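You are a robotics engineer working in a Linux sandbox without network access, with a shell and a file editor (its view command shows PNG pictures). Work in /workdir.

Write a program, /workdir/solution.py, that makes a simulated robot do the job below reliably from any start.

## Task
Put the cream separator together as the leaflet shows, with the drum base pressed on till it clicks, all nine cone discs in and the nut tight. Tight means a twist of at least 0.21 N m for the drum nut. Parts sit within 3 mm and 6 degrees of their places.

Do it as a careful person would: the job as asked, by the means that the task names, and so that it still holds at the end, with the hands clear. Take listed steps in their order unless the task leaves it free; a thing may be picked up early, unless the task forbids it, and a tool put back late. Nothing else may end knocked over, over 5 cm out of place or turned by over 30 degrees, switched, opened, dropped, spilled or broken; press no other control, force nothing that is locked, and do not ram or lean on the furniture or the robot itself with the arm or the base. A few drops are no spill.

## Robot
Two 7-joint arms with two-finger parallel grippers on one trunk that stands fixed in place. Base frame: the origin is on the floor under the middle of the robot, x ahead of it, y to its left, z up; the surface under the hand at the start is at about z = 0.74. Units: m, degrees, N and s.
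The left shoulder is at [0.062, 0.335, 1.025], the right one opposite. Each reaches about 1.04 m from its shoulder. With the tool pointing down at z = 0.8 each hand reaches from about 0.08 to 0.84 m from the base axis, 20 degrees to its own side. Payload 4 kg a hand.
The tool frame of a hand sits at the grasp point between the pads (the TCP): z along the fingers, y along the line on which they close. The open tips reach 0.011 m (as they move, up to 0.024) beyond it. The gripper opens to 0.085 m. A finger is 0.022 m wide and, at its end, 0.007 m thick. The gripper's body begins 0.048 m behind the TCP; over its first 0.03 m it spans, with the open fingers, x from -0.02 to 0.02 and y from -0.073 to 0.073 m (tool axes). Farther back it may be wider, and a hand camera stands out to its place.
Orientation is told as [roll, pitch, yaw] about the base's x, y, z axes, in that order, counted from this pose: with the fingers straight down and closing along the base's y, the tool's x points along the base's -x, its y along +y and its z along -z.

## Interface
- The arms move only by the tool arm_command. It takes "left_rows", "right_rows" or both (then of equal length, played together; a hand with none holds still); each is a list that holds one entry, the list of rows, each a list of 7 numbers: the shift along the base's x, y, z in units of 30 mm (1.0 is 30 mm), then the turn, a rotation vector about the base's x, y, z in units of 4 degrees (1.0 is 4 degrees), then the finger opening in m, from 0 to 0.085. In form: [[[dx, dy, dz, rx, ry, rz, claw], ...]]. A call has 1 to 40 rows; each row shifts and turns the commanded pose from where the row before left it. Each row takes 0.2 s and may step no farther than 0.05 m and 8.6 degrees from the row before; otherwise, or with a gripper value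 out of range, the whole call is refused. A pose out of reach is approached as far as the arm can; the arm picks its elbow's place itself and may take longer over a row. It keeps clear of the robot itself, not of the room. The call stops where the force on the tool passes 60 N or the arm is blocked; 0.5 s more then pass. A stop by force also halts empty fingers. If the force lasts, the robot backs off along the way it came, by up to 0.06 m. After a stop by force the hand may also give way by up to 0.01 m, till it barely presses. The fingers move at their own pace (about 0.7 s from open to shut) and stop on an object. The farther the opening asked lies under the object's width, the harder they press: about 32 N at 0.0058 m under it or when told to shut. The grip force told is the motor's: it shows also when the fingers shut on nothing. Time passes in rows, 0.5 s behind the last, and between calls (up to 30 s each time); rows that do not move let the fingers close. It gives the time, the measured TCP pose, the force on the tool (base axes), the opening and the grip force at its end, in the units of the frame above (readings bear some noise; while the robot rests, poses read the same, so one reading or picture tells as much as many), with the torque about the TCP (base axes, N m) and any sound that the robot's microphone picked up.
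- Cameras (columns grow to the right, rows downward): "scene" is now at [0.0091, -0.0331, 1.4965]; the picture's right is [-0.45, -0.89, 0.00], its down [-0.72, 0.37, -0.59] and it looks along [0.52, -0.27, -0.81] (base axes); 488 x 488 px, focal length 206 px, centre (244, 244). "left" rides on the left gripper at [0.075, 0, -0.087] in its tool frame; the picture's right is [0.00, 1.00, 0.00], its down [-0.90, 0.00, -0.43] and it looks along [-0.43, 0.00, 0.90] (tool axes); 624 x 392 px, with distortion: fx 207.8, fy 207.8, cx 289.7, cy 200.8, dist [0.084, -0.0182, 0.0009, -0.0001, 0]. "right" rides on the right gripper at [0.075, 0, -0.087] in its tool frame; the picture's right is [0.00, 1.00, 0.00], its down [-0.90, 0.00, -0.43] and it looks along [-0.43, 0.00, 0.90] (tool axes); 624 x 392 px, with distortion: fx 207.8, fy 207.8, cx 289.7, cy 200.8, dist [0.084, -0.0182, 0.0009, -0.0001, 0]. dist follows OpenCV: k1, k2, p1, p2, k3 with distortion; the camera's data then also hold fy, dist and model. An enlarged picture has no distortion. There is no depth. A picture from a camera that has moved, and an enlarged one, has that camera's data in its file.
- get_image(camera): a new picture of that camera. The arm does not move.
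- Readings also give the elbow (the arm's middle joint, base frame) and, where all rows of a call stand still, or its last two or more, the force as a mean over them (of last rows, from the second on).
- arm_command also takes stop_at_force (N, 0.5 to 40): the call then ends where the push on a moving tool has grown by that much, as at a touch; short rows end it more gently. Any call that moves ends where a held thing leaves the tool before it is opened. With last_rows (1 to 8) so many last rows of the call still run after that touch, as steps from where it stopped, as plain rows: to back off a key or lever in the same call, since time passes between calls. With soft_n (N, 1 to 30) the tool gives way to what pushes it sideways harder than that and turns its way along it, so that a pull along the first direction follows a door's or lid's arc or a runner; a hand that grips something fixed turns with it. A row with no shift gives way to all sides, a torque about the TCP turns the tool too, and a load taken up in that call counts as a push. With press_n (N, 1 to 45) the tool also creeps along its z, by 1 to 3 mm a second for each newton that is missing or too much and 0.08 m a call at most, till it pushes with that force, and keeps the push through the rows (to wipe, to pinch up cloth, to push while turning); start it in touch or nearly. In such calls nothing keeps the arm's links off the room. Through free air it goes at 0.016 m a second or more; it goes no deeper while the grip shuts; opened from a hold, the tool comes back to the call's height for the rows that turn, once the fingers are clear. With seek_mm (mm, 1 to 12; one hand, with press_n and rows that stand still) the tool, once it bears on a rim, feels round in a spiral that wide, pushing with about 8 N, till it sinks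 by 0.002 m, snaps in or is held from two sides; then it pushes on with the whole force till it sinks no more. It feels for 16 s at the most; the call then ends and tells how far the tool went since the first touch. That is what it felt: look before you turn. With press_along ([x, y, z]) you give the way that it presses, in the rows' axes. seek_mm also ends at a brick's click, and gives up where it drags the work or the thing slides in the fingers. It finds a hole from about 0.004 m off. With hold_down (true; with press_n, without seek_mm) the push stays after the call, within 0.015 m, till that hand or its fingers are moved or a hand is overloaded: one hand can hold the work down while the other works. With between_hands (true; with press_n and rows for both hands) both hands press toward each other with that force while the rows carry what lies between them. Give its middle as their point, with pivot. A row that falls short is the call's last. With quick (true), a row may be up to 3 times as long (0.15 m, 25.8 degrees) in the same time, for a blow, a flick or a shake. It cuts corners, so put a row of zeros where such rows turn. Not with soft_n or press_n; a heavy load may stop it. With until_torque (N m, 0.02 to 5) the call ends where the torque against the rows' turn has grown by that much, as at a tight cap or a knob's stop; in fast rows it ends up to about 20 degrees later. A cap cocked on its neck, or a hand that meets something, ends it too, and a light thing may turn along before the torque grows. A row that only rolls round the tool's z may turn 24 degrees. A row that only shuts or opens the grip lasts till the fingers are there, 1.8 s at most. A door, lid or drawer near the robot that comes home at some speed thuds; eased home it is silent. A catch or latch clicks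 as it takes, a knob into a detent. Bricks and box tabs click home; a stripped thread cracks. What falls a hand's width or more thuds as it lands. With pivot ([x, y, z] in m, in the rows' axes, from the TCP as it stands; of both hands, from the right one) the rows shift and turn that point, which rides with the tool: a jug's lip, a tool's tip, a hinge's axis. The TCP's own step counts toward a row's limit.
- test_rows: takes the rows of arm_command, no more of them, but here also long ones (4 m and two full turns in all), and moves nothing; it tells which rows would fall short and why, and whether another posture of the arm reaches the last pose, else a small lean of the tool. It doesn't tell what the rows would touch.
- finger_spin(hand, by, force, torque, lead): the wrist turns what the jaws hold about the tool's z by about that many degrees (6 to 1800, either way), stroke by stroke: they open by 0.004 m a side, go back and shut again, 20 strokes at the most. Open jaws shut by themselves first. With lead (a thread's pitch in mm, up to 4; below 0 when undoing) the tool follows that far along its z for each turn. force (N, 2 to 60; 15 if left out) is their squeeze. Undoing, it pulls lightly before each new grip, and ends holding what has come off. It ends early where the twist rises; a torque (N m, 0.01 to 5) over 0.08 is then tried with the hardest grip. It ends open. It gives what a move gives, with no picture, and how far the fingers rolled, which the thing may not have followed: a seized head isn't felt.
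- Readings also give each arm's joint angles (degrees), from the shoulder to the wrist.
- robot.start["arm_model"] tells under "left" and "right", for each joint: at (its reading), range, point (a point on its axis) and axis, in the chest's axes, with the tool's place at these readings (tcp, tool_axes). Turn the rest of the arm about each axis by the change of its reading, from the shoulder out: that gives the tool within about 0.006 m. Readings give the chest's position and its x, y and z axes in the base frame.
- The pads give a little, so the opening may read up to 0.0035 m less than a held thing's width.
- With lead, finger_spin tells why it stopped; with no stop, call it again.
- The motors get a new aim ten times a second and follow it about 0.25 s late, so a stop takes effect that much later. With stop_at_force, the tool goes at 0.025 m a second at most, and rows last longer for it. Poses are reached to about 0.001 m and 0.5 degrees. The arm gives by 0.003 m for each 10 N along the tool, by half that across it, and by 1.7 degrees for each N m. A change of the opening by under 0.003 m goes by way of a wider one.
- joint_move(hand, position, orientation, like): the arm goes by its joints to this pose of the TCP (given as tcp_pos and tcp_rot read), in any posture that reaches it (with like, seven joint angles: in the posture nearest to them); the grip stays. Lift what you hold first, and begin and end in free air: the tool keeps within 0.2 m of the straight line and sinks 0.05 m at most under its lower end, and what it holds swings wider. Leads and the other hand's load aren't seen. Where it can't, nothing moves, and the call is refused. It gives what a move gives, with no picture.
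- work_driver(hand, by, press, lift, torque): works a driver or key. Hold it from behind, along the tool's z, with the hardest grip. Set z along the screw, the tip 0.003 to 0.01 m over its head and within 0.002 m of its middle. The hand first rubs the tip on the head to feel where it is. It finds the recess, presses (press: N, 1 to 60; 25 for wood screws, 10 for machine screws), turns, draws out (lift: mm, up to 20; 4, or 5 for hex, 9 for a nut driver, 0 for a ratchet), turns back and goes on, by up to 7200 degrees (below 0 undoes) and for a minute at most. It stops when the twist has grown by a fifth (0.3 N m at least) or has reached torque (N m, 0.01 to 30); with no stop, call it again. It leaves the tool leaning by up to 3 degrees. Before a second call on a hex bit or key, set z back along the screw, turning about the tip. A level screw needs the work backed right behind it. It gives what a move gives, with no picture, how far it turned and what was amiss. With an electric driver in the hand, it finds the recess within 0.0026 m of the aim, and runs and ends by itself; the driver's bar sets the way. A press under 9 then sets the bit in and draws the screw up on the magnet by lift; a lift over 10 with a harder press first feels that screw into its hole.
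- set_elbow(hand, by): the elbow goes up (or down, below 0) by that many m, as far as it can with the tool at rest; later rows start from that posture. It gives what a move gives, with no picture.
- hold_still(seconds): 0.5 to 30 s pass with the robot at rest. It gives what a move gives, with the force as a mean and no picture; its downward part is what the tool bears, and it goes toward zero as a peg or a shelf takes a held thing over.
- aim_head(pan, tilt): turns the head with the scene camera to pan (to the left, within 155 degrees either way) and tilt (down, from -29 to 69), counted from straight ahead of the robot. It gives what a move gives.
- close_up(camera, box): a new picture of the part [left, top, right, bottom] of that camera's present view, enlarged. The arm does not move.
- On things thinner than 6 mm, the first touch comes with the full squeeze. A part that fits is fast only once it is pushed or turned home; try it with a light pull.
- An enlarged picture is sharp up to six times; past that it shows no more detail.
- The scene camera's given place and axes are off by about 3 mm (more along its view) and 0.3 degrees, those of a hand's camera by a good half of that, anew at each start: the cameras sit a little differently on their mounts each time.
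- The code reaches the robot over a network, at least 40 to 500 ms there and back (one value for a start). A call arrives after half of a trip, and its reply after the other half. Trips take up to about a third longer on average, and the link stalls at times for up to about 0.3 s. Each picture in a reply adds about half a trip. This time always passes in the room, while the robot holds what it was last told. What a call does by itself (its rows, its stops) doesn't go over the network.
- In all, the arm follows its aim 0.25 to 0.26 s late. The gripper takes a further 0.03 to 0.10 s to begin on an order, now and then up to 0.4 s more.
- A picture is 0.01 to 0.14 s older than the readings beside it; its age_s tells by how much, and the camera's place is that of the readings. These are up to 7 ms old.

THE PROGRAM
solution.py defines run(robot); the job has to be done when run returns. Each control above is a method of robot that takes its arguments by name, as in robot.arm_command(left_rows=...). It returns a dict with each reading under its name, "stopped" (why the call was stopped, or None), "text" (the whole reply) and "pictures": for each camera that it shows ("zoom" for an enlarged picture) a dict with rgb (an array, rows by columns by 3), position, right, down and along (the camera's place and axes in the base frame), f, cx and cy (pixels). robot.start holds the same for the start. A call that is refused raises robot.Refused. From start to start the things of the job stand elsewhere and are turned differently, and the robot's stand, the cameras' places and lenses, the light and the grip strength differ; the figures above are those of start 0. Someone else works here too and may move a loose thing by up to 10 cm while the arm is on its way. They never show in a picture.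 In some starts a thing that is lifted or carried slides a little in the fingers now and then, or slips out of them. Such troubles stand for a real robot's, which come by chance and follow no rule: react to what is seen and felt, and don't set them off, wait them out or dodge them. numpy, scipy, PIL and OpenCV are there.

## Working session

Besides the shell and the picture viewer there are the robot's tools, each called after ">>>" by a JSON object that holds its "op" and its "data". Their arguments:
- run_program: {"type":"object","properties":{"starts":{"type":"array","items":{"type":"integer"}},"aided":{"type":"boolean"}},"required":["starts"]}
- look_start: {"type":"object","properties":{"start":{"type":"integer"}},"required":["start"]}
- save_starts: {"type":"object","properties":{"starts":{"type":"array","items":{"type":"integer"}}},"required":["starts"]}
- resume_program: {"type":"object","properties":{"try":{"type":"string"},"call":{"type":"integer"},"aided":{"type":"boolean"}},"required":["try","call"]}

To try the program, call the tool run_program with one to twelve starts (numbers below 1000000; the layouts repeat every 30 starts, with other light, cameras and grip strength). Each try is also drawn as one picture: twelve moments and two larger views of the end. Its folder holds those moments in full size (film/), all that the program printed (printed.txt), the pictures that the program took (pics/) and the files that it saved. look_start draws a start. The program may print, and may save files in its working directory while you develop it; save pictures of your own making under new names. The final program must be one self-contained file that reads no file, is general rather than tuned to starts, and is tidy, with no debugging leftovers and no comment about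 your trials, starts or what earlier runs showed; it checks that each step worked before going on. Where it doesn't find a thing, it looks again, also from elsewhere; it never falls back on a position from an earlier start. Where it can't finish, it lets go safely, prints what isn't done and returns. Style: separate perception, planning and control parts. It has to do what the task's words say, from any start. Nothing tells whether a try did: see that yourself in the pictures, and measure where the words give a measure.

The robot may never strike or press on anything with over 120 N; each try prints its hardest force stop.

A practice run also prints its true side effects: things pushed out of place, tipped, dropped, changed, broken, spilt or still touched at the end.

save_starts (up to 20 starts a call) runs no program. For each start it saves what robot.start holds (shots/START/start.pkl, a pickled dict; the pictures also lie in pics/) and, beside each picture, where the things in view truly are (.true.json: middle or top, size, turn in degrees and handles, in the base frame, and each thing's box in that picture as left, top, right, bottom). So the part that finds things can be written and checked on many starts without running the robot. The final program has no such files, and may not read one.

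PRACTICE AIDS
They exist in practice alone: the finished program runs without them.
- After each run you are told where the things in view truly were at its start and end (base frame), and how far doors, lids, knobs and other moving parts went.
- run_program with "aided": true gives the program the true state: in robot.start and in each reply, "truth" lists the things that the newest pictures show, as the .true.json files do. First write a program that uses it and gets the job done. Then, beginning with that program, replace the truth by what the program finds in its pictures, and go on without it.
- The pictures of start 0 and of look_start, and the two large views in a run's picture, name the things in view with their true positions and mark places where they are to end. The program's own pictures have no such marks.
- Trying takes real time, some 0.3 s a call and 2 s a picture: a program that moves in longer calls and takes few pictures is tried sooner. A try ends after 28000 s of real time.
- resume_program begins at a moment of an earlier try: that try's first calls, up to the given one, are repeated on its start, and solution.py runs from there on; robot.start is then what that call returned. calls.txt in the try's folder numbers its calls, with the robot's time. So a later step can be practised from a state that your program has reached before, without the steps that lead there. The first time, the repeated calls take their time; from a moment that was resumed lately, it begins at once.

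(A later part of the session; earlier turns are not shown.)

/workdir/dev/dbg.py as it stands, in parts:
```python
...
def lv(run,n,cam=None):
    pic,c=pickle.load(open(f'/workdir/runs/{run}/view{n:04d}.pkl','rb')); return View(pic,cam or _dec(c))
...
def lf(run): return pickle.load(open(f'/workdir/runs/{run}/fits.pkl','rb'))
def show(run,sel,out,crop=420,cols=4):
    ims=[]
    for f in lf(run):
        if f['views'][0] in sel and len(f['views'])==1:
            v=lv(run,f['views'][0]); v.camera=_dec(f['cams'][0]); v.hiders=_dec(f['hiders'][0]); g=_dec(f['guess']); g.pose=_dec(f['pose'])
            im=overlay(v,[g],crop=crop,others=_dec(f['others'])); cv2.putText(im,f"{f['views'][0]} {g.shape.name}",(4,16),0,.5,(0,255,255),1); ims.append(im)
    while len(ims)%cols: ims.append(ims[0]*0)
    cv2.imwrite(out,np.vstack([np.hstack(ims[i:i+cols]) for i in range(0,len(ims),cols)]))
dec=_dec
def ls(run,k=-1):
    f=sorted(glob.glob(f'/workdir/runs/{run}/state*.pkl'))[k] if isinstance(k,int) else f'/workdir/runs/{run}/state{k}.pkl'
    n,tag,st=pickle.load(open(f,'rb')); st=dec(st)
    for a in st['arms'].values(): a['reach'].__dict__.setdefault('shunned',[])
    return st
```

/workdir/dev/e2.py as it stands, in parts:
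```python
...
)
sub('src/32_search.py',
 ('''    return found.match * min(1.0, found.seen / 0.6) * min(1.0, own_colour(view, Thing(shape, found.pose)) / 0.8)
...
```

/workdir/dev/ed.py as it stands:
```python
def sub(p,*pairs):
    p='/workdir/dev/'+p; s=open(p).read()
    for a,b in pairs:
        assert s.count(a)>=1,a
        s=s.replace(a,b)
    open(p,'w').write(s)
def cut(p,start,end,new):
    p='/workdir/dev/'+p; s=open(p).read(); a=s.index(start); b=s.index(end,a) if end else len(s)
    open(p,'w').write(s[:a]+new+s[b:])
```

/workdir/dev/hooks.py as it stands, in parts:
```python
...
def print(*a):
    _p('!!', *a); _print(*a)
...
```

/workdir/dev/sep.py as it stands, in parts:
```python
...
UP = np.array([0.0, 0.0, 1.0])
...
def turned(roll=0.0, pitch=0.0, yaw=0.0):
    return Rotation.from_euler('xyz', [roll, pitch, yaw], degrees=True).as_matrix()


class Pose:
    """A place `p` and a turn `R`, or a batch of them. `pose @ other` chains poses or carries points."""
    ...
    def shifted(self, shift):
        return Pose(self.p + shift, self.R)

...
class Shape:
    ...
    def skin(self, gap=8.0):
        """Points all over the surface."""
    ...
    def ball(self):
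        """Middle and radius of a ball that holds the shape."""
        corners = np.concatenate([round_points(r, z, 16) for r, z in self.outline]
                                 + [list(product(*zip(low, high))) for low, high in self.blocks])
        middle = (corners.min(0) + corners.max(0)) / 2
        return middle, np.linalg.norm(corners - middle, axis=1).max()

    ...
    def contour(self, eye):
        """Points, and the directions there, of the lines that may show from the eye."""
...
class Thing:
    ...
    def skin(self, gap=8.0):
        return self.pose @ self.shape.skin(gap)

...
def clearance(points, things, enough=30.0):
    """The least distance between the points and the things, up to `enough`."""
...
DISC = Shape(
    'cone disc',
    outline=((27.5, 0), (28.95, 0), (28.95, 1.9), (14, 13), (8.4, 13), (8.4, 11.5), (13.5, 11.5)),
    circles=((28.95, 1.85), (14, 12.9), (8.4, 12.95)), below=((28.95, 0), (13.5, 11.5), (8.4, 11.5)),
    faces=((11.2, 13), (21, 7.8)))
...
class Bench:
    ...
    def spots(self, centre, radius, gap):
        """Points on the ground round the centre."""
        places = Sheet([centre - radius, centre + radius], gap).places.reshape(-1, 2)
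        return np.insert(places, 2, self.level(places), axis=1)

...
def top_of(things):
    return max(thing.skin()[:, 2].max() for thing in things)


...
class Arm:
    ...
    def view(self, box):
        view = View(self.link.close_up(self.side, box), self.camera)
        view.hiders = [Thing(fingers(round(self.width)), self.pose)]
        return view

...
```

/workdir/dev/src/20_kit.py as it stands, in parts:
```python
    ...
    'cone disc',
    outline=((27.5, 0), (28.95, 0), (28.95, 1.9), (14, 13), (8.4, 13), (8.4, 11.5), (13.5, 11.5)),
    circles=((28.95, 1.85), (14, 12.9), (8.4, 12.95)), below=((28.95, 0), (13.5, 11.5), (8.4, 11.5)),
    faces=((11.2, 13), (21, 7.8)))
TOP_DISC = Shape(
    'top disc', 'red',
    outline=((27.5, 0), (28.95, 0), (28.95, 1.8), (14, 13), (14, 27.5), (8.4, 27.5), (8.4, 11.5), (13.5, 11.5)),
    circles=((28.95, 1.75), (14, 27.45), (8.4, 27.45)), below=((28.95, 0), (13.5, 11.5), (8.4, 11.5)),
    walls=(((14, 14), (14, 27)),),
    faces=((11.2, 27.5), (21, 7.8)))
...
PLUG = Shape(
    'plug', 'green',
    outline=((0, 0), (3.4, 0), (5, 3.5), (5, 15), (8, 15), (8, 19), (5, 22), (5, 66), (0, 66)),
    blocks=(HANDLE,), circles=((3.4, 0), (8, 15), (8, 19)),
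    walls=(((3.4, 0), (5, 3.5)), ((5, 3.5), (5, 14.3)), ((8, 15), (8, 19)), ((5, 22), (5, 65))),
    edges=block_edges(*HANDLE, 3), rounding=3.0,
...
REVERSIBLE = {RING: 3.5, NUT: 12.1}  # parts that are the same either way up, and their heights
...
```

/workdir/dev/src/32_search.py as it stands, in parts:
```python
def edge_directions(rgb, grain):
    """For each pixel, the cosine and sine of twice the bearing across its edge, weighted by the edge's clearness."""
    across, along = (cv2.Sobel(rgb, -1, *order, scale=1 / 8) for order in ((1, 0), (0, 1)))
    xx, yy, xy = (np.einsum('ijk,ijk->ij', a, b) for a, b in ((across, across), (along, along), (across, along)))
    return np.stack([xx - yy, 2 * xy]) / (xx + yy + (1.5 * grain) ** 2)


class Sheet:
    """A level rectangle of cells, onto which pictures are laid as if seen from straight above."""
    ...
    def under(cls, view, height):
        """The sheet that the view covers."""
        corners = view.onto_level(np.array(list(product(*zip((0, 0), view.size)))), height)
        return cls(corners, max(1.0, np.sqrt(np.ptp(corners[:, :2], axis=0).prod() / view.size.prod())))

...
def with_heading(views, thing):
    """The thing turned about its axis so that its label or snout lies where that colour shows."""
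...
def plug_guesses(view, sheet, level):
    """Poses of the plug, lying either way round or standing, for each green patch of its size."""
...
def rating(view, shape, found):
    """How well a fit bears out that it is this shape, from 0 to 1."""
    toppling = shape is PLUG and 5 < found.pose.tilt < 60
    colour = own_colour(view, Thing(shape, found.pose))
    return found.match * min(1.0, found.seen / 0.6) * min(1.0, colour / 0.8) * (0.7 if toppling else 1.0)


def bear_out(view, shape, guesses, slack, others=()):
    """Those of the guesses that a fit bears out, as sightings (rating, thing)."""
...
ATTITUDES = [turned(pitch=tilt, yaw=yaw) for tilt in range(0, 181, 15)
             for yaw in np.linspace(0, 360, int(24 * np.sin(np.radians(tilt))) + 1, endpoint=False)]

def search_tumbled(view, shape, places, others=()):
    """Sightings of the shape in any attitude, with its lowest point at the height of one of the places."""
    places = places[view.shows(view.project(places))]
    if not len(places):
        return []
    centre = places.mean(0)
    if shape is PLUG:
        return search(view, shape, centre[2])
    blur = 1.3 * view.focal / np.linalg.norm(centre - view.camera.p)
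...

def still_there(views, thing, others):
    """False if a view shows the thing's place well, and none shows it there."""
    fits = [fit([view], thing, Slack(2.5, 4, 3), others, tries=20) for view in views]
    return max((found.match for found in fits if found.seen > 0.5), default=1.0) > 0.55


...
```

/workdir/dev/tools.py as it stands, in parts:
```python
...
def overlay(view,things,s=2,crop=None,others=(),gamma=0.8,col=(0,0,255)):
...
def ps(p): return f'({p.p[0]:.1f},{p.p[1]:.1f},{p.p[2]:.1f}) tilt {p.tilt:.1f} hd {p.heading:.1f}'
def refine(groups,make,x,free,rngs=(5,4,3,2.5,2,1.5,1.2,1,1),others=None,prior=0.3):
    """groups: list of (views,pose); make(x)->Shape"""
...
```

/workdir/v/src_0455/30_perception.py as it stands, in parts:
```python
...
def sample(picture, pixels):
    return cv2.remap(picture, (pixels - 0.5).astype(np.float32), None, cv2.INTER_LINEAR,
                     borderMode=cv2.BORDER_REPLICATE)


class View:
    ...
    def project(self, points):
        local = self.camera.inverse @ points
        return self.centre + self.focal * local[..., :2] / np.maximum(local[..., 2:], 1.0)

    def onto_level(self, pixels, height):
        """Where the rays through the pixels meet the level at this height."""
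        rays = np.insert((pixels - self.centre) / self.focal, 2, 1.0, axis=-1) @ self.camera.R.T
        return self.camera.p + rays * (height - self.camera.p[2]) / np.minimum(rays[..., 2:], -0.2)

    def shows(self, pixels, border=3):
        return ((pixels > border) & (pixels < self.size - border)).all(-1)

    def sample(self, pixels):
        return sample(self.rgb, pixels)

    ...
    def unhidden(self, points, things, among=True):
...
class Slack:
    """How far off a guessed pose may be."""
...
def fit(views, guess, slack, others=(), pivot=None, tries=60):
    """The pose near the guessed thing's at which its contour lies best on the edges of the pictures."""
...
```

View /workdir/v/a.png

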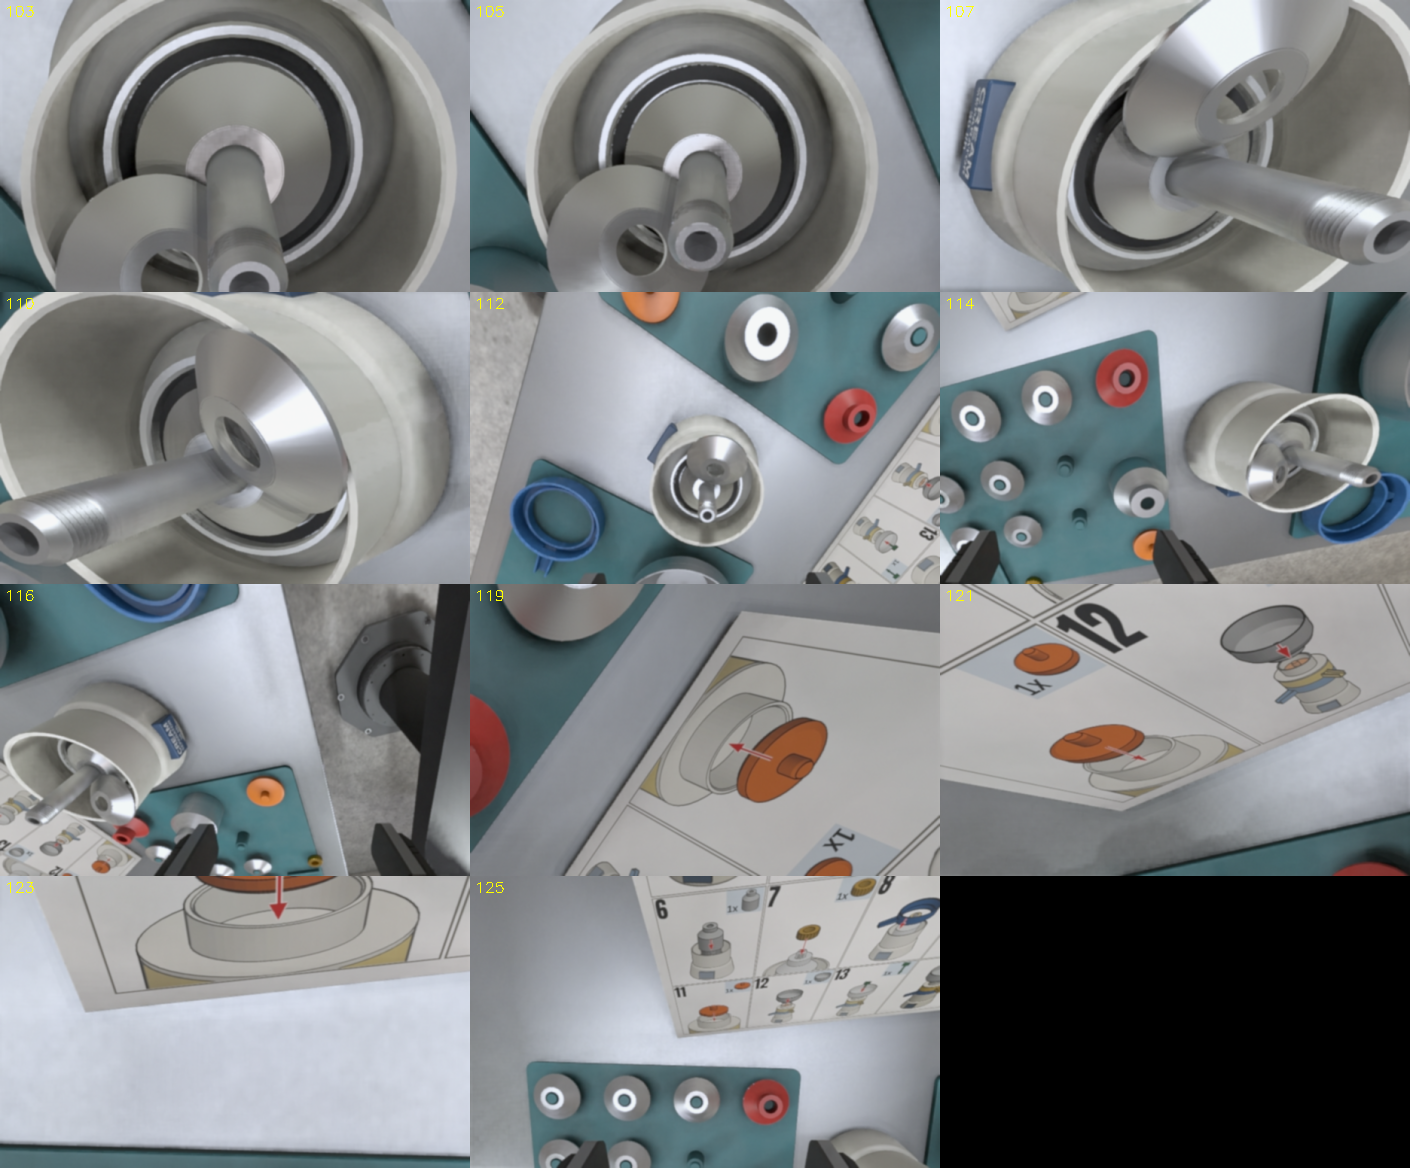

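```bash
cd /workdir/runs; f() { grep -v 'fit bear_out\|still_there' | sed -E 's/ +/ /g; s/\[ /[/g; s/ q \[[^]]*\]//; s/>command//; s/\{.stop_at_force.: /{/' | cut -c1-${1:-150}; }; n=$(grep -n 'DROP cone' 021_start10/log.txt | head -1 | cut -d: -f1); m=$(grep -n 'placed cone disc (-0.1,-0.2,97.9' 021_start10/log.txt | cut -d: -f1); sed -n "$n,${m}p" 021_start10/log.txt | f | grep -v 'to_see>\|fit make_out\|fit locate\|insert>\|follow_stack\|set_fingers.*w85\|rise>' ; grep -B8 'missed the bowl' 021_start10/log.txt | f
```

```text
!! DROP cone disc row 23 of 29 (548.5,-48.4,918.6 t0.0 h-3.4)
!! Setback: the cone disc left the fingers.
150 391s et_clear>set_fingers r [556. -92. 931.6] [0 0 -138] F [-0.3 -0.1 0.6] w65.3 
== checkpoint 151 cone disc
167 456s ine_up>travel>travel r [617.6 -26.4 838.5] [0 0 -150] F [-0.1 -0.3 0.4] w70.3 
 fit measure [168] cone disc (617.4,-26.2,748.1 t0.1 h-0.1) step [-0.1 0.1 -0.1 0. -0.2 -0. ] m0.96 s1.00
169 458s tch>take>grasp>glide r [617.8 -26.4 822.6] [0 0 -150] F [0.2 1.5 -0.2] w67.3 
170 460s etch>take>grasp>feel r [617.4 -26.3 771. ] [0 0 -150] F [-0.1 0.2 0.9] w67.3 {5.0} 
171 462s etch>take>grasp>feel r [617.8 -26.1 765. ] [0 0 -150] F [0. -0.6 0.6] w67.6 {2.5} stopped in row 6 (right hand): TOUCH; 
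172 463s ke>grasp>set_fingers r [617.8 -24.7 767.5] [0 0 -150] F [-1.2 0.8 4.4] w57.4 
173 465s >stage>travel>travel r [618.1 -27.2 786.1] [0 0 -150] F [0.4 0.3 1.4] w48.1 stopped in row 4 (right hand): the held thing left the tool; the 
!! Setback: the cone disc left the fingers.
174 466s et_clear>set_fingers r [617.2 -27.5 784.2] [0 0 -150] F [0.4 -0.1 0.8] w53.1 
== checkpoint 175 cone disc
182 505s ine_up>travel>travel r [617.7 -28. 836.8] [0 0 -163] F [-0.5 -0.6 0. ] w70.5 
 fit measure [183] cone disc (618.7,-29.4,748.1 t0.1 h-102.7) step [0.3 -0.1 -0.2 0.1 -0.2 0. ] m0.97 s1.00
184 507s tch>take>grasp>glide r [619.1 -30.2 822.2] [0 0 -163] F [0.1 -0.3 -0.8] w66.9 
185 509s etch>take>grasp>feel r [618. -30.1 771. ] [0 0 -163] F [0.5 -0.6 -0.5] w66.9 {5.0} 
186 510s ch>take>grasp>settle r [618.6 -29.2 771.3] [0 0 -163] F [-0.1 -0.5 0.9] w66.9 
187 512s etch>take>grasp>feel r [619.2 -29.3 764.9] [0 0 -163] F [0.6 0.3 1.1] w66.9 {2.5} stopped in row 6 (right hand): TOUCH; 
188 514s ke>grasp>set_fingers r [618.9 -27.5 767.7] [0 0 -163] F [0.3 1.3 4. ] w57.1 
189 519s >stage>travel>travel r [564.3 -123.7 938.9] [0 0 -168] F [-0.4 -0.5 -0.9] w56.5 
 fit measure_load [190] cone disc (563.7,-123.3,919.1 t0.2 h-108.4) step [-0.2 2.2 -0.3 -0.2 -0. -0.1] m0.80 s0.96
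 fit measure_load [190] cone disc (563.7,-123.3,919.1 t0.2 h-108.3) step [-0.2 2.2 -0.3 -0.2 -0. -0.1] m0.80 s0.96
 fit measure_load [194] cone disc (564.7,-125.2,834.2 t0.2 h-108.4) step [0.1 0.4 -0.2 -0.1 -0. -0. ] m0.81 s0.76
 fit measure_load [194] cone disc (564.7,-125.2,834.2 t0.2 h-108.4) step [0.1 0.4 -0.2 -0.1 -0. -0. ] m0.81 s0.76
195 528s e>let_go>set_fingers r [565.1 -126.1 854.2] [0 0 -168] F [-0.3 1.1 0.8] w65.5 
## placed cone disc (-0.6,-0.0,90.1 t0.0 h-0.0) right
== checkpoint 198 cone disc
199 542s e_up>use>park>travel r [290.2 -660. 1150.6] [0 0 -130] F [0. 0.3 -0.9] w85.4 
200 542s e_up>use>park>travel r [290.2 -660. 1150.6] [0 0 -130] F [-0.1 0. 1.1] w85.4 
201 551s ine_up>travel>travel l [668. 186.5 855.3] [0 10 135] F [0. -0.3 0.4] w72.6 
202 552s ine_up>travel>travel l [668.1 186.8 847.6] [0 10 135] F [0.1 0.6 0.2] w72.6 
 fit measure [203] cone disc (669.9,186.4,765.3 t0.1 h-0.0) step [-0.5 2.2 -1.8 0.1 -0.4 0. ] m1.00 s1.00
204 554s tch>take>grasp>glide l [667.3 189.4 831.1] [0 10 135] F [-0.3 -0.7 0.1] w72.6 
205 557s etch>take>grasp>feel l [668.9 188.3 775.7] [0 10 135] F [0.2 0.5 -0.5] w72.6 {5.0} 
206 558s ke>grasp>set_fingers l [668.9 188.4 775.8] [0 10 135] F [-0.1 1. 0.1] w56.1 
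207 565s >stage>travel>travel l [562.9 -123.2 929. ] [0 10 132] F [0.6 -0.2 0.3] w56.1 
 fit measure_load [208] cone disc (564.2,-125.1,918.8 t0.2 h-3.6) step [0.4 0.1 0.3 -0.3 0.3 -0. ] m0.85 s0.95
 fit measure_load [213] cone disc (565.0,-125.7,843.9 t0.5 h-3.6) step [-0.1 0. -0.2 0.3 0.2 0. ] m0.79 s0.75
 fit measure_load [213] cone disc (565.0,-125.7,843.9 t0.5 h-3.6) step [-0.1 0. -0.2 0.3 0.2 0. ] m0.78 s0.75
214 575s e>let_go>set_fingers l [563.8 -123.8 854.2] [-1 10 132] F [0.1 0.9 0.5] w65.4 
## placed cone disc (-0.1,-0.1,94.1 t0.0 h0.0) left
== checkpoint 217 cone disc
218 584s ine_up>travel>travel l [582.1 273.7 846.1] [0 10 135] F [0.5 -0.5 0. ] w72.3 
 fit measure [219] cone disc (584.4,274.4,765.2 t0.1 h0.0) step [-0.8 2.5 -1.9 -0.1 -0.1 0. ] m1.00 s1.00
220 585s tch>take>grasp>glide l [582.4 276.5 830.7] [0 10 135] F [-0.7 -0.1 0.4] w72.3 
221 588s etch>take>grasp>feel l [582.7 276.4 776.6] [0 10 135] F [-0.2 -0.4 -0.7] w72.3 {5.0} 
222 590s ke>grasp>set_fingers l [582.7 276.4 776.7] [0 10 135] F [-0.6 -0.1 0.7] w56.1 
!! DROP cone disc row 22 of 30 (569.9,-21.3,918.6 t0.0 h-3.4)
!! Setback: the cone disc left the fingers.
224 597s et_clear>set_fingers l [567.3 -41.3 929.5] [0 10 132] F [-0.2 0.4 -0.1] w65.3 
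== checkpoint 225 cone disc
232 626s ine_up>travel>travel l [571.6 -24.4 838. ] [0 10 62] F [0.7 -1.8 0.6] w70.4 
 fit measure [233] cone disc (571.1,-27.4,748.4 t0.1 h-102.9) step [-0.1 0.1 0.2 0. -0.1 -0. ] m0.98 s1.00
234 628s tch>take>grasp>glide l [571.4 -23.9 824.6] [0 10 62] F [0.1 0.8 0. ] w67.1 
235 631s etch>take>grasp>feel l [573.3 -24.6 772.8] [0 10 62] F [-0.1 -0.5 -0.1] w67.1 {5.0} 
236 632s ch>take>grasp>settle l [573.3 -24.6 773.3] [0 10 62] F [-0.6 -0.6 0.2] w67.1 
237 633s ch>take>grasp>settle l [572.4 -24.3 773.4] [0 10 62] F [0. -0.4 -0.3] w67.1 
238 634s ch>take>grasp>settle l [572.4 -24.3 773.2] [0 10 62] F [-0.1 0.9 0.7] w67.1 
239 636s etch>take>grasp>feel l [572.6 -25.5 766.7] [0 10 62] F [1.1 -0.7 -0.2] w67.1 {2.5} stopped in row 7 (left hand): TOUCH; 
240 637s ke>grasp>set_fingers l [572.9 -25.4 771.2] [0 10 62] F [-0.6 1.1 7.1] w52.3 
241 639s ke>grasp>set_fingers l [573.1 -25. 772.6] [0 10 62] F [-0.4 0. -0.1] w67.5 
!! Setback: the fingers missed the cone disc.
242 640s et_clear>set_fingers l [573.2 -25. 772.6] [0 10 62] F [0.4 0.2 0.2] w71.5 
== checkpoint 243 cone disc
244 650s ine_up>travel>travel l [568.9 -25.3 839.2] [0 10 122] F [0.1 -0.1 0. ] w70.1 
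 fit measure [245] cone disc (571.5,-28.2,748.2 t0.1 h-102.9) step [0.4 -0.8 -0.2 -0.1 -0. 0. ] m0.99 s1.00
246 652s tch>take>grasp>glide l [569.9 -25.9 824.5] [0 10 122] F [0.2 -0.3 -0.4] w67.6 
247 655s etch>take>grasp>feel l [569.8 -25.3 773.1] [0 10 122] F [0.4 0. -1.3] w67.6 {5.0} 
248 656s ch>take>grasp>settle l [570.2 -25.3 773.8] [0 10 122] F [-0.1 0.3 0.2] w67.6 
249 657s ch>take>grasp>settle l [569.9 -26.5 773.5] [0 10 122] F [0. -0.5 0.2] w67.6 
250 658s ch>take>grasp>settle l [570.3 -25.6 773.4] [0 10 122] F [-0.7 0. 0.1] w67.6 
251 660s etch>take>grasp>feel l [570.1 -25.7 766.5] [0 10 122] F [-0.3 0.5 -0.1] w67.6 {2.5} stopped in row 7 (left hand): TOUCH; 
252 661s ke>grasp>set_fingers l [570.8 -27.3 770.9] [0 10 122] F [-1.6 0.9 7.7] w52.9 
253 663s ke>grasp>set_fingers l [570.6 -27.1 772.3] [0 10 122] F [-0.4 0. -0.4] w67.4 
!! Setback: the fingers missed the cone disc.
254 664s et_clear>set_fingers l [570.6 -27.1 772.4] [0 10 122] F [0. -0.5 0.8] w71.2 
== checkpoint 255 cone disc
256 678s e_up>use>park>travel l [315.2 596.8 1148.8] [0 1 129] F [-0.5 0.6 0.3] w71.2 
257 680s e_up>use>park>travel l [289.7 659.7 1150.3] [0 0 130] F [-0.1 0.4 -0.9] w71.2 
258 689s ine_up>travel>travel r [571.3 -25.6 840.6] [0 10 107] F [0. -0.1 -0.2] w70.4 
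 fit measure [259] cone disc (571.5,-28.8,748.3 t0.1 h-102.9) step [-0.1 -0.6 0.1 -0. -0. 0. ] m0.99 s1.00
260 691s tch>take>grasp>glide r [571.5 -25.4 824.7] [0 10 107] F [-0.6 0.5 -0.2] w67.1 
261 694s etch>take>grasp>feel r [570.4 -25.7 772.4] [0 10 107] F [-0.2 0. 0. ] w67.1 {5.0} 
262 695s ch>take>grasp>settle r [570.6 -25.4 773.2] [0 10 107] F [0.2 0.7 0.3] w67.1 
263 696s ch>take>grasp>settle r [570.6 -25.4 773. ] [0 10 107] F [0.1 0.1 -0.5] w67.1 
264 696s ch>take>grasp>settle r [570.3 -26.5 773. ] [0 10 107] F [0.2 0.8 -0.2] w67.1 
265 698s etch>take>grasp>feel r [570.6 -26.2 766.4] [0 10 107] F [-0.3 -0.6 1. ] w67.1 {2.5} stopped in row 6 (right hand): TOUCH; 
266 700s ke>grasp>set_fingers r [570.8 -25.5 769.6] [0 10 107] F [-1. -1. 5.5] w55.7 
267 705s >stage>travel>travel r [562.6 -124.4 939.8] [0 10 117] F [0. 0.2 0. ] w55.1 
 fit measure_load [268] cone disc (564.2,-127.4,918.0 t0.1 h-93.2) step [0.4 0.1 -0.5 0.1 -0.1 0. ] m0.89 s0.92
 fit measure_load [272] cone disc (565.0,-124.4,837.4 t0.1 h-93.2) step [-0.2 0.4 0.3 -0. 0.1 0. ] m0.82 s0.71
 fit measure_load [272] cone disc (565.0,-124.4,837.4 t0.1 h-93.2) step [-0.2 0.4 0.3 -0.1 0.1 0. ] m0.81 s0.71
273 715s e>let_go>set_fingers r [563.7 -121.9 858.9] [0 10 117] F [0.1 -0.1 0.1] w64.2 
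## placed cone disc (-0.1,-0.2,97.9 t0.0 h-0.0) right
## placed float (-1.3,0.8,165.0 t0.0 h0.0) right
== checkpoint 493 bowl
494 1261s ine_up>travel>travel r [544.7 -296.9 891.9] [0 0 -105] F [-0.1 0.6 -1.2] w70.4 
 fit measure [495] bowl (616.2,-315.2,747.8 t0.1 h-0.0) step [-0.5 0.9 -0.5 0.1 0.2 -0. ] m0.96 s0.94
496 1263s tch>take>grasp>glide r [545.2 -295.8 876.7] [0 0 -105] F [0.2 -0.7 0.4] w15.7 
497 1266s etch>take>grasp>feel r [544.8 -296.3 820.9] [0 0 -105] F [-0.2 0.8 0. ] w15.7 {5.0} 
498 1267s ke>grasp>set_fingers r [544.9 -296.1 822.5] [1 0 -105] F [1. 0.1 0.3] w5.7 
499 1268s ke>grasp>set_fingers r [544.9 -296.1 821.5] [0 0 -105] F [0.4 -0.5 -0.5] w16.0 
!! Setback: the fingers missed the bowl.
```

```bash
cd /workdir/runs; f() { grep -v 'fit bear_out\|still_there' | sed -E 's/ +/ /g; s/\[ /[/g; s/ q \[[^]]*\]//; s/>command//; s/\{.stop_at_force.: /{/' | cut -c1-${1:-150}; }; n=$(grep -n 'no place for' 021_start11/log.txt | head -1 | cut -d: -f1); sed -n "$((n-110)),${n}p" 021_start11/log.txt | f | grep -v 'to_see>\|fit make_out\|fit locate' | tail -52
```

```text
693 1606s get_clear>rise>glide r [570.6 -274.3 937.8] [0 20 -128] F [-0.2 0.4 0.6] w64.9 
== checkpoint 693 cone disc
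694 1607s on_stack>set_fingers r [570.6 -274.3 937.7] [0 20 -128] F [0.6 -0.8 0.3] w85.2 
 fit measure [710] cone disc (611.5,-173.5,761.8 t179.7 h-180.0) step [0.1 0. 0.3 0.3 -0.2 0. ] m0.77 s1.00
711 1673s ine_up>travel>travel r [614. -172.2 841.1] [0 -15 -172] F [-0.3 -0.5 0.7] w70.1 
 fit measure [712] cone disc (611.4,-173.4,761.4 t179.9 h-180.0) step [-0.2 0.1 -0.4 0. 0.2 0. ] m0.69 s1.00
713 1680s ver>take>grasp>glide r [614.7 -172.1 826.8] [0 -15 -170] F [0.9 -0.1 0.9] w70.1 
714 1683s over>take>grasp>feel r [615.2 -173. 771.1] [0 -15 -170] F [-0.8 0.4 0.3] w70.1 {5.0} 
715 1685s ke>grasp>set_fingers r [615.2 -173. 771.3] [0 -15 -170] F [0.6 -0.1 0.3] w57.3 
716 1688s r>pass_on>rise>glide r [613.8 -172.7 892.1] [0 -15 -170] F [-0.8 0.2 -0.3] w57.3 
 fit measure_load [717] cone disc (610.4,-173.9,882.3 t179.0 h180.0) step [0.5 -0.8 0.1 -1. -0.3 -0. ] m0.51 s0.97
 fit measure_load [717] cone disc (610.5,-173.9,882.3 t178.9 h180.0) step [0.5 -0.8 0.1 -1.1 -0.4 -0. ] m0.52 s0.97
718 1693s s_on>swing_to>travel r [382.8 -10.4 900.7] [0 0 168] F [-0.5 0.1 1.1] w57.3 
719 1697s ss_on>swing_to>glide r [383.7 -10.7 901.5] [-83 -22 -174] F [-0.2 0.7 0.1] w57.3 
720 1706s s_on>swing_to>travel l [403.5 137.8 931.1] [0 0 -86] F [0. 0.4 0.9] w72.2 
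721 1708s s_on>swing_to>travel l [402.8 138. 918.2] [0 0 -85] F [-0.7 -0.1 0.9] w72.2 
722 1712s ss_on>swing_to>glide l [402.3 138. 918.3] [-66 -74 -33] F [-0.5 0.3 -0.4] w72.2 
723 1713s n_over>pass_on>glide l [392.2 79.5 911.2] [-65 -74 -33] F [0.4 0. 0. ] w72.2 
 fit pass_on [724] cone disc (381.8,-0.8,900.9 t103.0 h168.6) step [1. -0.1 0.8 -0.1 0.1 0.4] m0.94 s0.98
725 1714s >pass_on>grasp>glide l [391.8 63.5 909.5] [-66 -74 -33] F [0. -0.2 0. ] w72.2 
726 1717s r>pass_on>grasp>feel l [383.3 9.1 905. ] [-65 -74 -33] F [0.4 -0.6 0.8] w72.2 {5.0} 
727 1719s on>grasp>set_fingers l [383.6 9.5 905. ] [-65 -74 -33] F [1.1 -0.1 0.1] w57.7 
728 1720s n>let_go>set_fingers r [383.4 -10.4 901.6] [-83 -22 -174] F [-1.2 -0.2 0.2] w67.6 
729 1723s >use>park>swing_back r [403.2 -137.6 915.6] [-83 -22 -174] F [-0.4 0.1 0.5] w67.6 
730 1727s ark>swing_back>glide r [403.7 -137.9 916.1] [0 0 167] F [-0.4 -0.1 0.2] w67.6 
731 1736s s_on>use>park>travel r [289.9 -660.2 1150.5] [0 0 -130] F [0.2 0.1 0.1] w67.6 
732 1740s _on>swing_back>glide l [383.8 9.4 905. ] [0 0 -85] F [0.2 0.2 -0.2] w57.7 
733 1748s >stage>travel>travel l [565.4 -281.1 928.5] [0 20 128] F [0.3 0.2 0.5] w57.7 
 fit measure_load [734] cone disc (570.4,-286.5,920.3 t0.5 h52.8) step [1.6 -0. 1. 0.1 -0.6 0.1] m0.89 s0.99
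 fit follow_stack [734] drum base (570.4,-285.4,801.2 t0.0 h172.7) step [1.2 0.6 0. 0. -0. -0. ] m0.69 s0.44
735 1749s t>insert>stage>glide l [565.7 -279.9 927.8] [1 20 128] F [0.5 -0.2 -0.4] w57.7 
736 1751s nt>insert>lower>feel l [565.3 -280.4 897.8] [1 20 128] F [0. -0.5 -0.6] w57.7 {4.0} 
737 1755s nt>insert>lower>feel l [565.7 -279.9 859.5] [1 20 128] F [-0.8 0.2 1.3] w57.7 {4.0} stopped in row 18 (left hand): TOUCH; 
738 1757s nt>insert>lower>feel l [565.2 -279.7 858.5] [1 20 128] F [-0.3 -0.3 1.2] w57.7 {6.0} stopped in row 5 (left hand): TOUCH; 
739 1758s nt>insert>lower>feel l [565.3 -279.6 858.5] [1 20 128] F [-1.3 -0.4 1. ] w57.7 {8.0} stopped in row 4 (left hand): TOUCH; 
!! Setback: the cone disc does not go in.
740 1761s get_clear>rise>glide l [566.4 -279.9 939.3] [1 20 128] F [1.1 0.2 -0.5] w57.7 
== checkpoint 740 cone disc
741 1762s >stage>travel>travel l [564.8 -279.8 927.7] [1 20 128] F [0. 0.4 -0.6] w57.7 
 fit measure_load [742] cone disc (569.2,-285.4,919.4 t0.4 h52.5) step [-0.5 -0.1 -0.1 0.3 0.1 -0.1] m0.88 s1.00
 fit follow_stack [742] drum base (570.2,-285.5,801.2 t0.0 h172.7) step [-0.2 -0.1 0.1 0. -0. 0. ] m0.71 s0.45
743 1764s t>insert>stage>glide l [565.6 -279.9 927. ] [1 20 128] F [-0.2 -0.9 0.4] w57.7 
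744 1766s nt>insert>lower>feel l [566. -280.7 897.6] [1 20 128] F [0.2 -1.2 -0.2] w57.7 {4.0} 
745 1767s >insert>lower>settle l [565.8 -280.8 898. ] [1 20 128] F [1.1 0.2 -0.8] w57.7 
746 1768s >insert>lower>settle l [566. -279.6 899.2] [1 20 128] F [0. -0.9 -1.1] w57.7 
747 1772s nt>insert>lower>feel l [565.7 -279.8 859.2] [1 20 128] F [-0.5 0. 0.6] w57.7 {4.0} stopped in row 19 (left hand): TOUCH; 
748 1773s nt>insert>lower>feel l [565.6 -279.8 859.2] [1 20 128] F [-0.2 1.4 0.8] w57.7 {6.0} stopped in row 4 (left hand): TOUCH; 
749 1775s nt>insert>lower>feel l [565.2 -279.9 858.5] [1 20 128] F [0.1 1. 1.2] w57.7 {8.0} stopped in row 5 (left hand): TOUCH; 
!! Setback: the cone disc does not go in.
750 1778s get_clear>rise>glide l [565.2 -280. 939. ] [1 20 128] F [-0.5 0. -0.5] w57.7 
== checkpoint 750 cone disc
!! Setback: there is no place for the cone disc.
```

```bash
cd /workdir/dev; ls ../runs/021_start11/view07*.pkl | tr '\n' ' '; cat > t9.py <<'E'
from dbg import *
R='021_start11'
F=[f for f in lf(R) if f['views'][0] in (706,707,708,709,710,712,717,724) and 'bear' not in f['where']]
for f in F: print(f['views'],f['where'][-30:],ps(dec(f['pose'])),round(f['match'],2))
show(R,(710,712,717,724),'/workdir/v/a.png',crop=340,cols=5)
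E
python3 t9.py
```

```text
../runs/021_start11/view0702.pkl ../runs/021_start11/view0704.pkl ../runs/021_start11/view0706.pkl ../runs/021_start11/view0708.pkl ../runs/021_start11/view0710.pkl ../runs/021_start11/view0712.pkl ../runs/021_start11/view0717.pkl ../runs/021_start11/view0724.pkl ../runs/021_start11/view0734.pkl ../runs/021_start11/view0742.pkl [706, 708] t>mount>find>look_for>make_out (610.3,-173.1,759.1) tilt 5.1 hd -179.8 0.33
[706, 708] t>mount>find>look_for>make_out (611.4,-173.5,759.4) tilt 0.8 hd -179.9 0.45
[706, 708] t>mount>find>look_for>make_out (611.4,-173.5,761.5) tilt 179.8 hd -180.0 0.73
[706, 708] t>mount>find>look_for>make_out (611.4,-173.5,761.5) tilt 179.8 hd -180.0 0.73
[706, 708] t>mount>find>look_for>make_out (611.4,-173.5,761.5) tilt 179.7 hd -179.6 0.72
[706, 708] t>mount>find>look_for>make_out (611.4,-173.5,761.5) tilt 179.7 hd -179.6 0.72
[706, 708] t>mount>find>look_for>make_out (611.4,-173.5,761.5) tilt 179.7 hd 127.2 0.7
[706, 708] t>mount>find>look_for>make_out (611.4,-173.5,761.5) tilt 179.7 hd 127.2 0.7
[706, 708] t>mount>find>look_for>make_out (611.4,-173.5,761.5) tilt 179.7 hd 25.6 0.69
[706, 708] t>mount>find>look_for>make_out (611.4,-173.5,761.5) tilt 179.7 hd 25.6 0.69
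[706, 708] t>mount>find>look_for>make_out (611.4,-173.5,761.5) tilt 179.7 hd 121.0 0.73
[706, 708] t>mount>find>look_for>make_out (611.4,-173.5,761.5) tilt 179.8 hd 121.0 0.72
[710] persist>mount>fetch>measure (611.5,-173.5,761.8) tilt 179.7 hd -180.0 0.77
[712] etch>turn_over>line_up>measure (611.4,-173.4,761.4) tilt 179.9 hd -180.0 0.69
[717] turn_over>pass_on>measure_load (610.4,-173.9,882.3) tilt 179.0 hd 180.0 0.51
[717] turn_over>pass_on>measure_load (610.5,-173.9,882.3) tilt 178.9 hd 180.0 0.52
[724] >mount>fetch>turn_over>pass_on (381.8,-0.8,900.9) tilt 103.0 hd 168.6 0.94
```

View /workdir/v/a.png

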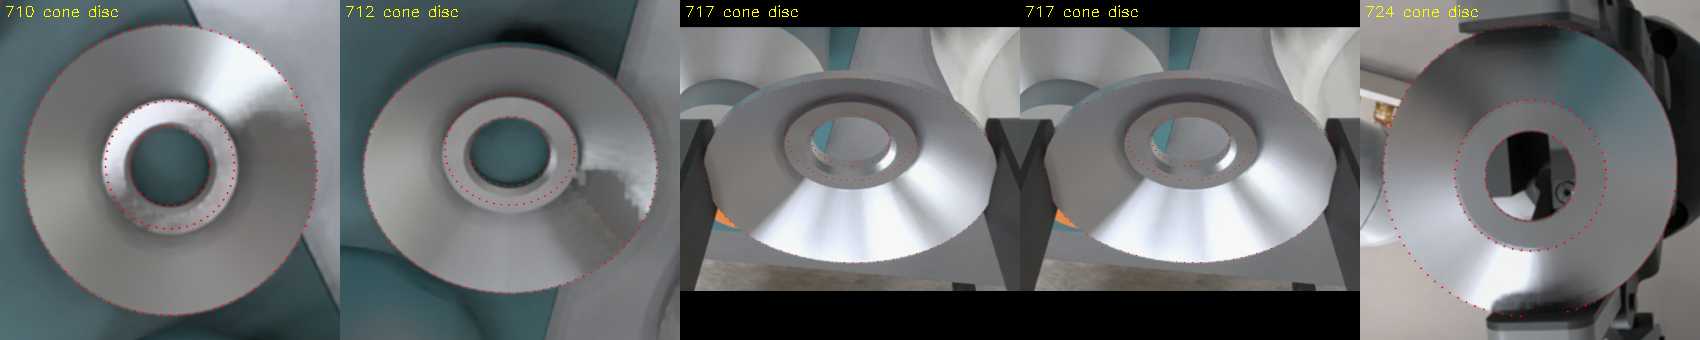

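```bash
cd /workdir/dev; cat > t9.py <<'E'
from dbg import *
R='021_start11'
F={f['views'][0]:f for f in lf(R)}
V={n:lv(R,n) for n in (706,708,710,712,717)}; V[717].hiders=dec(F[717]['hiders'][0])[:1]
groups=[([V[n] for n in (706,708,710,712)],dec(F[710]['pose'])),([V[717]],dec(F[717]['pose']))]
out=((27.5,0),(28.95,0),(28.95,1.9),(14,13),(8.4,13),(8.4,9.2),(13.3,9.2),(13.5,11))
make=lambda x: replace(DISC,outline=out,below=tuple(map(tuple,x.reshape(-1,2))))
x,poses,m=refine(groups,make,[28.95,0,13.6,9,9.3,9,8.4,12.9],[2,3,4,5,6,7],rngs=(3,2.5,2,1.5,1.2,1,1))
print(x,m,[ps(p) for p in poses]); S=make(x)
cv2.imwrite('/workdir/v/a.png',np.hstack([overlay(V[n],[Thing(S,poses[n==717])],crop=340) for n in V]))
E
python3 t9.py
```

```text
[28.9  0.  14.   9.2  9.6  9.2  9.  13.7] 0.8326572008113591 ['(611.4,-173.5,761.4) tilt 179.9 hd 180.0', '(610.3,-173.9,882.2) tilt 179.0 hd 180.0']
```

View /workdir/v/a.png

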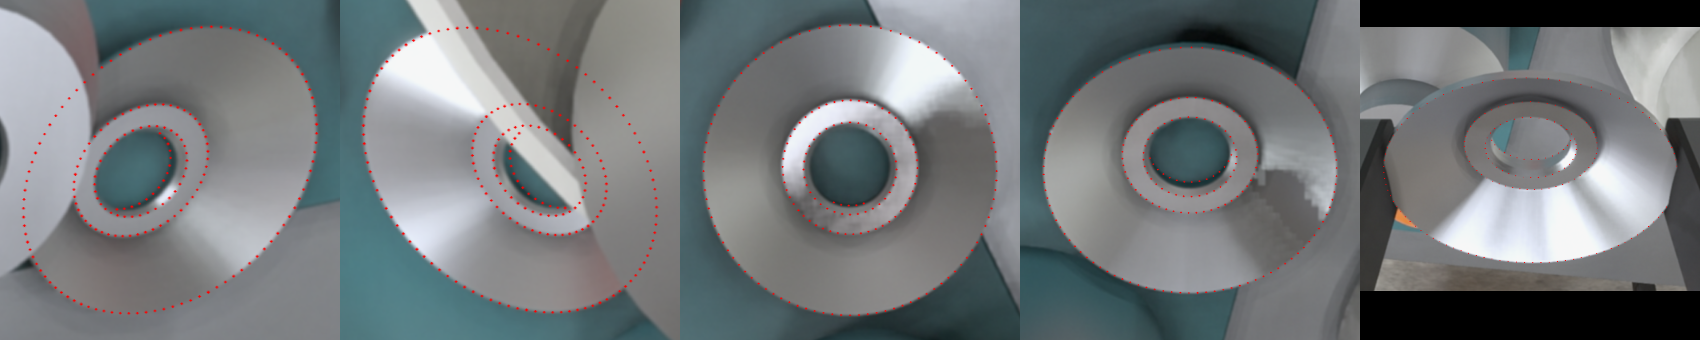

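```bash
cd /workdir/dev; cat > e3.py <<'E'
from ed import *
sub('src/20_kit.py',
 ('''    outline=((27.5, 0), (28.95, 0), (28.95, 1.9), (14, 13), (8.4, 13), (8.4, 11.5), (13.5, 11.5)),
    circles=((28.95, 1.85), (14, 12.9), (8.4, 12.95)), below=((28.95, 0), (13.5, 11.5), (8.4, 11.5)),
''','''    outline=((27.5, 0), (28.95, 0), (28.95, 1.9), (14, 13), (8.4, 13), (9.6, 9.2), (14, 9.2), (14, 11)),
    circles=((28.95, 1.85), (14, 12.9), (8.4, 12.95)), below=((28.95, 0), (14, 9.2), (9.6, 9.2), (8.4, 12.95)),
'''),
 ('''(14, 27.5), (8.4, 27.5), (8.4, 11.5), (13.5, 11.5)),
    circles=((28.95, 1.75), (14, 27.45), (8.4, 27.45)), below=((28.95, 0), (13.5, 11.5), (8.4, 11.5)),
''','''(14, 27.5), (8.4, 27.5), (8.4, 9.2), (14, 9.2), (14, 11)),
    circles=((28.95, 1.75), (14, 27.45), (8.4, 27.45)), below=((28.95, 0), (14, 9.2), (9.6, 9.2)),
'''))
cut('src/32_search.py','def search_tumbled(','def still_there(','''def edge_scores(view, shape, poses, places):
    """How well the view's edges bear out the shape in each of the poses, shifted to each of the places."""
    centre = places.mean(0)
    blur = 1.3 * view.focal / np.linalg.norm(centre - view.camera.p)
    fields = cv2.GaussianBlur(np.dstack(edge_directions(view.rgb, view.grain)), (0, 0), blur)
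    fields[[0, -1]] = fields[:, [0, -1]] = 0
    scores = np.zeros((len(poses), len(places)), np.float32)
    for pose, row in zip(poses, scores):
        there = pose.shifted(centre)
        points, directions = shape.contour(there.inverse @ view.camera.p)
        visible = np.flatnonzero(view.unhidden(there @ points, [Thing(shape, there)]))
        chosen = visible[::len(visible) // 50 + 1]
        along = view.project(there @ (points + directions)[chosen]) - view.project(there @ points[chosen])
        doubled = 2 * np.arctan2(along[:, 0], -along[:, 1])
        wanted = np.c_[np.cos(doubled), np.sin(doubled)].astype(np.float32)
        if len(chosen) > 12 and np.linalg.norm(wanted.mean(0)) < 0.6:  # seen edge on, it would match any straight line
            row[:] = np.concatenate([
                np.einsum('ijk,jk->i', sample(fields, view.project_sums(batch, pose @ points[chosen])), wanted)
                for batch in np.array_split(places, len(places) // 4000 + 1)]) / len(chosen) * len(visible) ** 0.25
    return scores


def cuts_into(thing, others, depth):
    return clearance(thing.skin(), others, 0) < -depth or any(
        clearance(other.skin(), [thing], 0) < -depth for other in others)


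def tumbled_guesses(views, shape, places, others):
    """Likely poses of the shape in any attitude, with its lowest point at the height of one of the places."""
    places = places[np.any([view.shows(view.project(places)) for view in views], 0)]
    if not len(places):
        return []
    if shape is PLUG:
        level = places[:, 2].min()
        return [guess for view in views for guess in plug_guesses(view, Sheet.under(view, level), level)]
    poses = [Pose(-(turn @ shape.ball[0]) * (1, 1, 0) - (shape.skin() @ turn[2]).min() * UP, turn)
             for turn in ATTITUDES]
    scores, guesses = sum(edge_scores(view, shape, poses, places) for view in views), []
    for _ in range(12):
        near = np.linalg.norm(places - places[scores.max(0).argmax()], axis=1) < 20
        best = [poses[index].shifted(places[near][scores[index, near].argmax()])
                for index in np.argsort(-scores[:, near].max(1))[:5]]
        guesses += [guess for guess in best if not cuts_into(Thing(shape, guess), others, 5)]
        scores[:, near] = -1
    return guesses[:20]


def search_tumbled(view, shape, places, others):
    """Sightings of the shape, however it lies at one of the places."""
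    guesses = tumbled_guesses([view], shape, places, others)
    return [entry for entry in bear_out(view, shape, guesses, Slack(3, 8, 8, 8), others) if entry[0] > 0.68]


def make_out(views, shape, places, others, guesses=()):
    """A part that may have fallen, as several views together show it; None if they do not bear it out."""
    best, part = 0.55, None
    for guess in [*guesses, *tumbled_guesses(views, shape, places, others)]:
        rough = fit(views, Thing(shape, guess), Slack(4, 6, 6, 8), others, tries=60)
        if rough.match > 0.3:
            fine = fit(views, with_heading(views, Thing(shape, rough.pose)), Slack(1.5, 2, 3), others, tries=30)
            worth = max(rating(view, shape, fine) for view in views) + 0.03 * (fine.pose.tilt < 10)
            if worth > best and not cuts_into(Thing(shape, fine.pose), others, 3):
                best, part = worth, Thing(shape, fine.pose)
    if part and shape in REVERSIBLE and part.pose.tilt > 90:
        part.pose = part.pose @ Pose(REVERSIBLE[shape] * UP, turned(roll=180))
    return part


''')
sub('src/30_perception.py',
 ('''    def onto_level(self''','''    def project_sums(self, places, offsets):
        """The pixels of all the offsets from all the places."""
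        x, y, z = (np.add.outer(one, other, dtype=np.float32)
                   for one, other in zip((self.camera.inverse @ places).T, (offsets @ self.camera.R).T))
        scale = np.float32(self.focal) / np.maximum(z, 1)
        return np.dstack([x * scale, y * scale]) + self.centre.astype(np.float32)

    def onto_level(self'''))
E
python3 e3.py; cat > t9.py <<'E'
from dbg import *
import time
R='021_start11'
st=ls(R,'0101'); b=st['bench']; c=b.stack[0].pose.p
g=np.arange(-63,64,3.5); P=np.array([(x,y,z) for x in g for y in g for z in np.arange(64,top_of(b.stack)-740,3.5) if np.hypot(x,y)<63])+c; print(len(P))
for ns in ((103,105,107,110),(112,114,116)):
    V=[lv(R,n) for n in ns]; t=time.time(); G=tumbled_guesses(V,DISC,P,b.stack); print(time.time()-t,[ps(x) for x in G[:6]])
    t=time.time(); p=make_out(V,DISC,P,b.stack); print(time.time()-t,p and (ps(p.pose),p.middle, fit(V,p,Slack(1,1,1),b.stack).match))
V=[lv(R,n) for n in (706,708)]; st=ls(R,'0693'); b=st['bench']
t=time.time(); p=make_out(V,DISC,b.spots(np.array([611.,-173]),20.,2.),b.stack+b.loose); print(time.time()-t,p and ps(p.pose),fit(V,p,Slack(1,1,1),b.stack).match)
E
python3 t9.py
```

```text
27135
12.536684513092041 ['(560.5,-296.7,822.0) tilt 30.0 hd -120.0', '(569.4,-285.5,814.5) tilt 0.0 hd 0.0', '(558.2,-294.4,818.5) tilt 30.0 hd -150.0', '(571.0,-288.3,832.8) tilt 150.0 hd -60.0', '(570.9,-286.2,834.2) tilt 165.0 hd -25.7', '(571.0,-288.3,836.3) tilt 150.0 hd -60.0']
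15.705243110656738 ('(569.2,-285.6,814.0) tilt 0.1 hd 0.0', array([ 569.2, -285.6,  820.5]), np.float64(0.6923076923076923))
7.875568628311157 ['(562.4,-250.8,843.0) tilt 30.0 hd -90.0', '(557.8,-241.3,851.7) tilt 165.0 hd -128.6', '(559.2,-241.7,851.7) tilt 165.0 hd -77.1', '(548.6,-243.5,853.8) tilt 150.0 hd 180.0', '(553.7,-243.5,851.7) tilt 165.0 hd 180.0', '(543.3,-275.4,856.5) tilt 75.0 hd -150.0']
10.157023906707764 ('(561.5,-252.6,840.8) tilt 29.2 hd -88.1', array([ 562.1, -255.7,  846.5]), np.float64(0.748995983935743))
1.999227523803711 (611.4,-173.5,761.3) tilt 179.7 hd -180.0 0.8132530120481928
```

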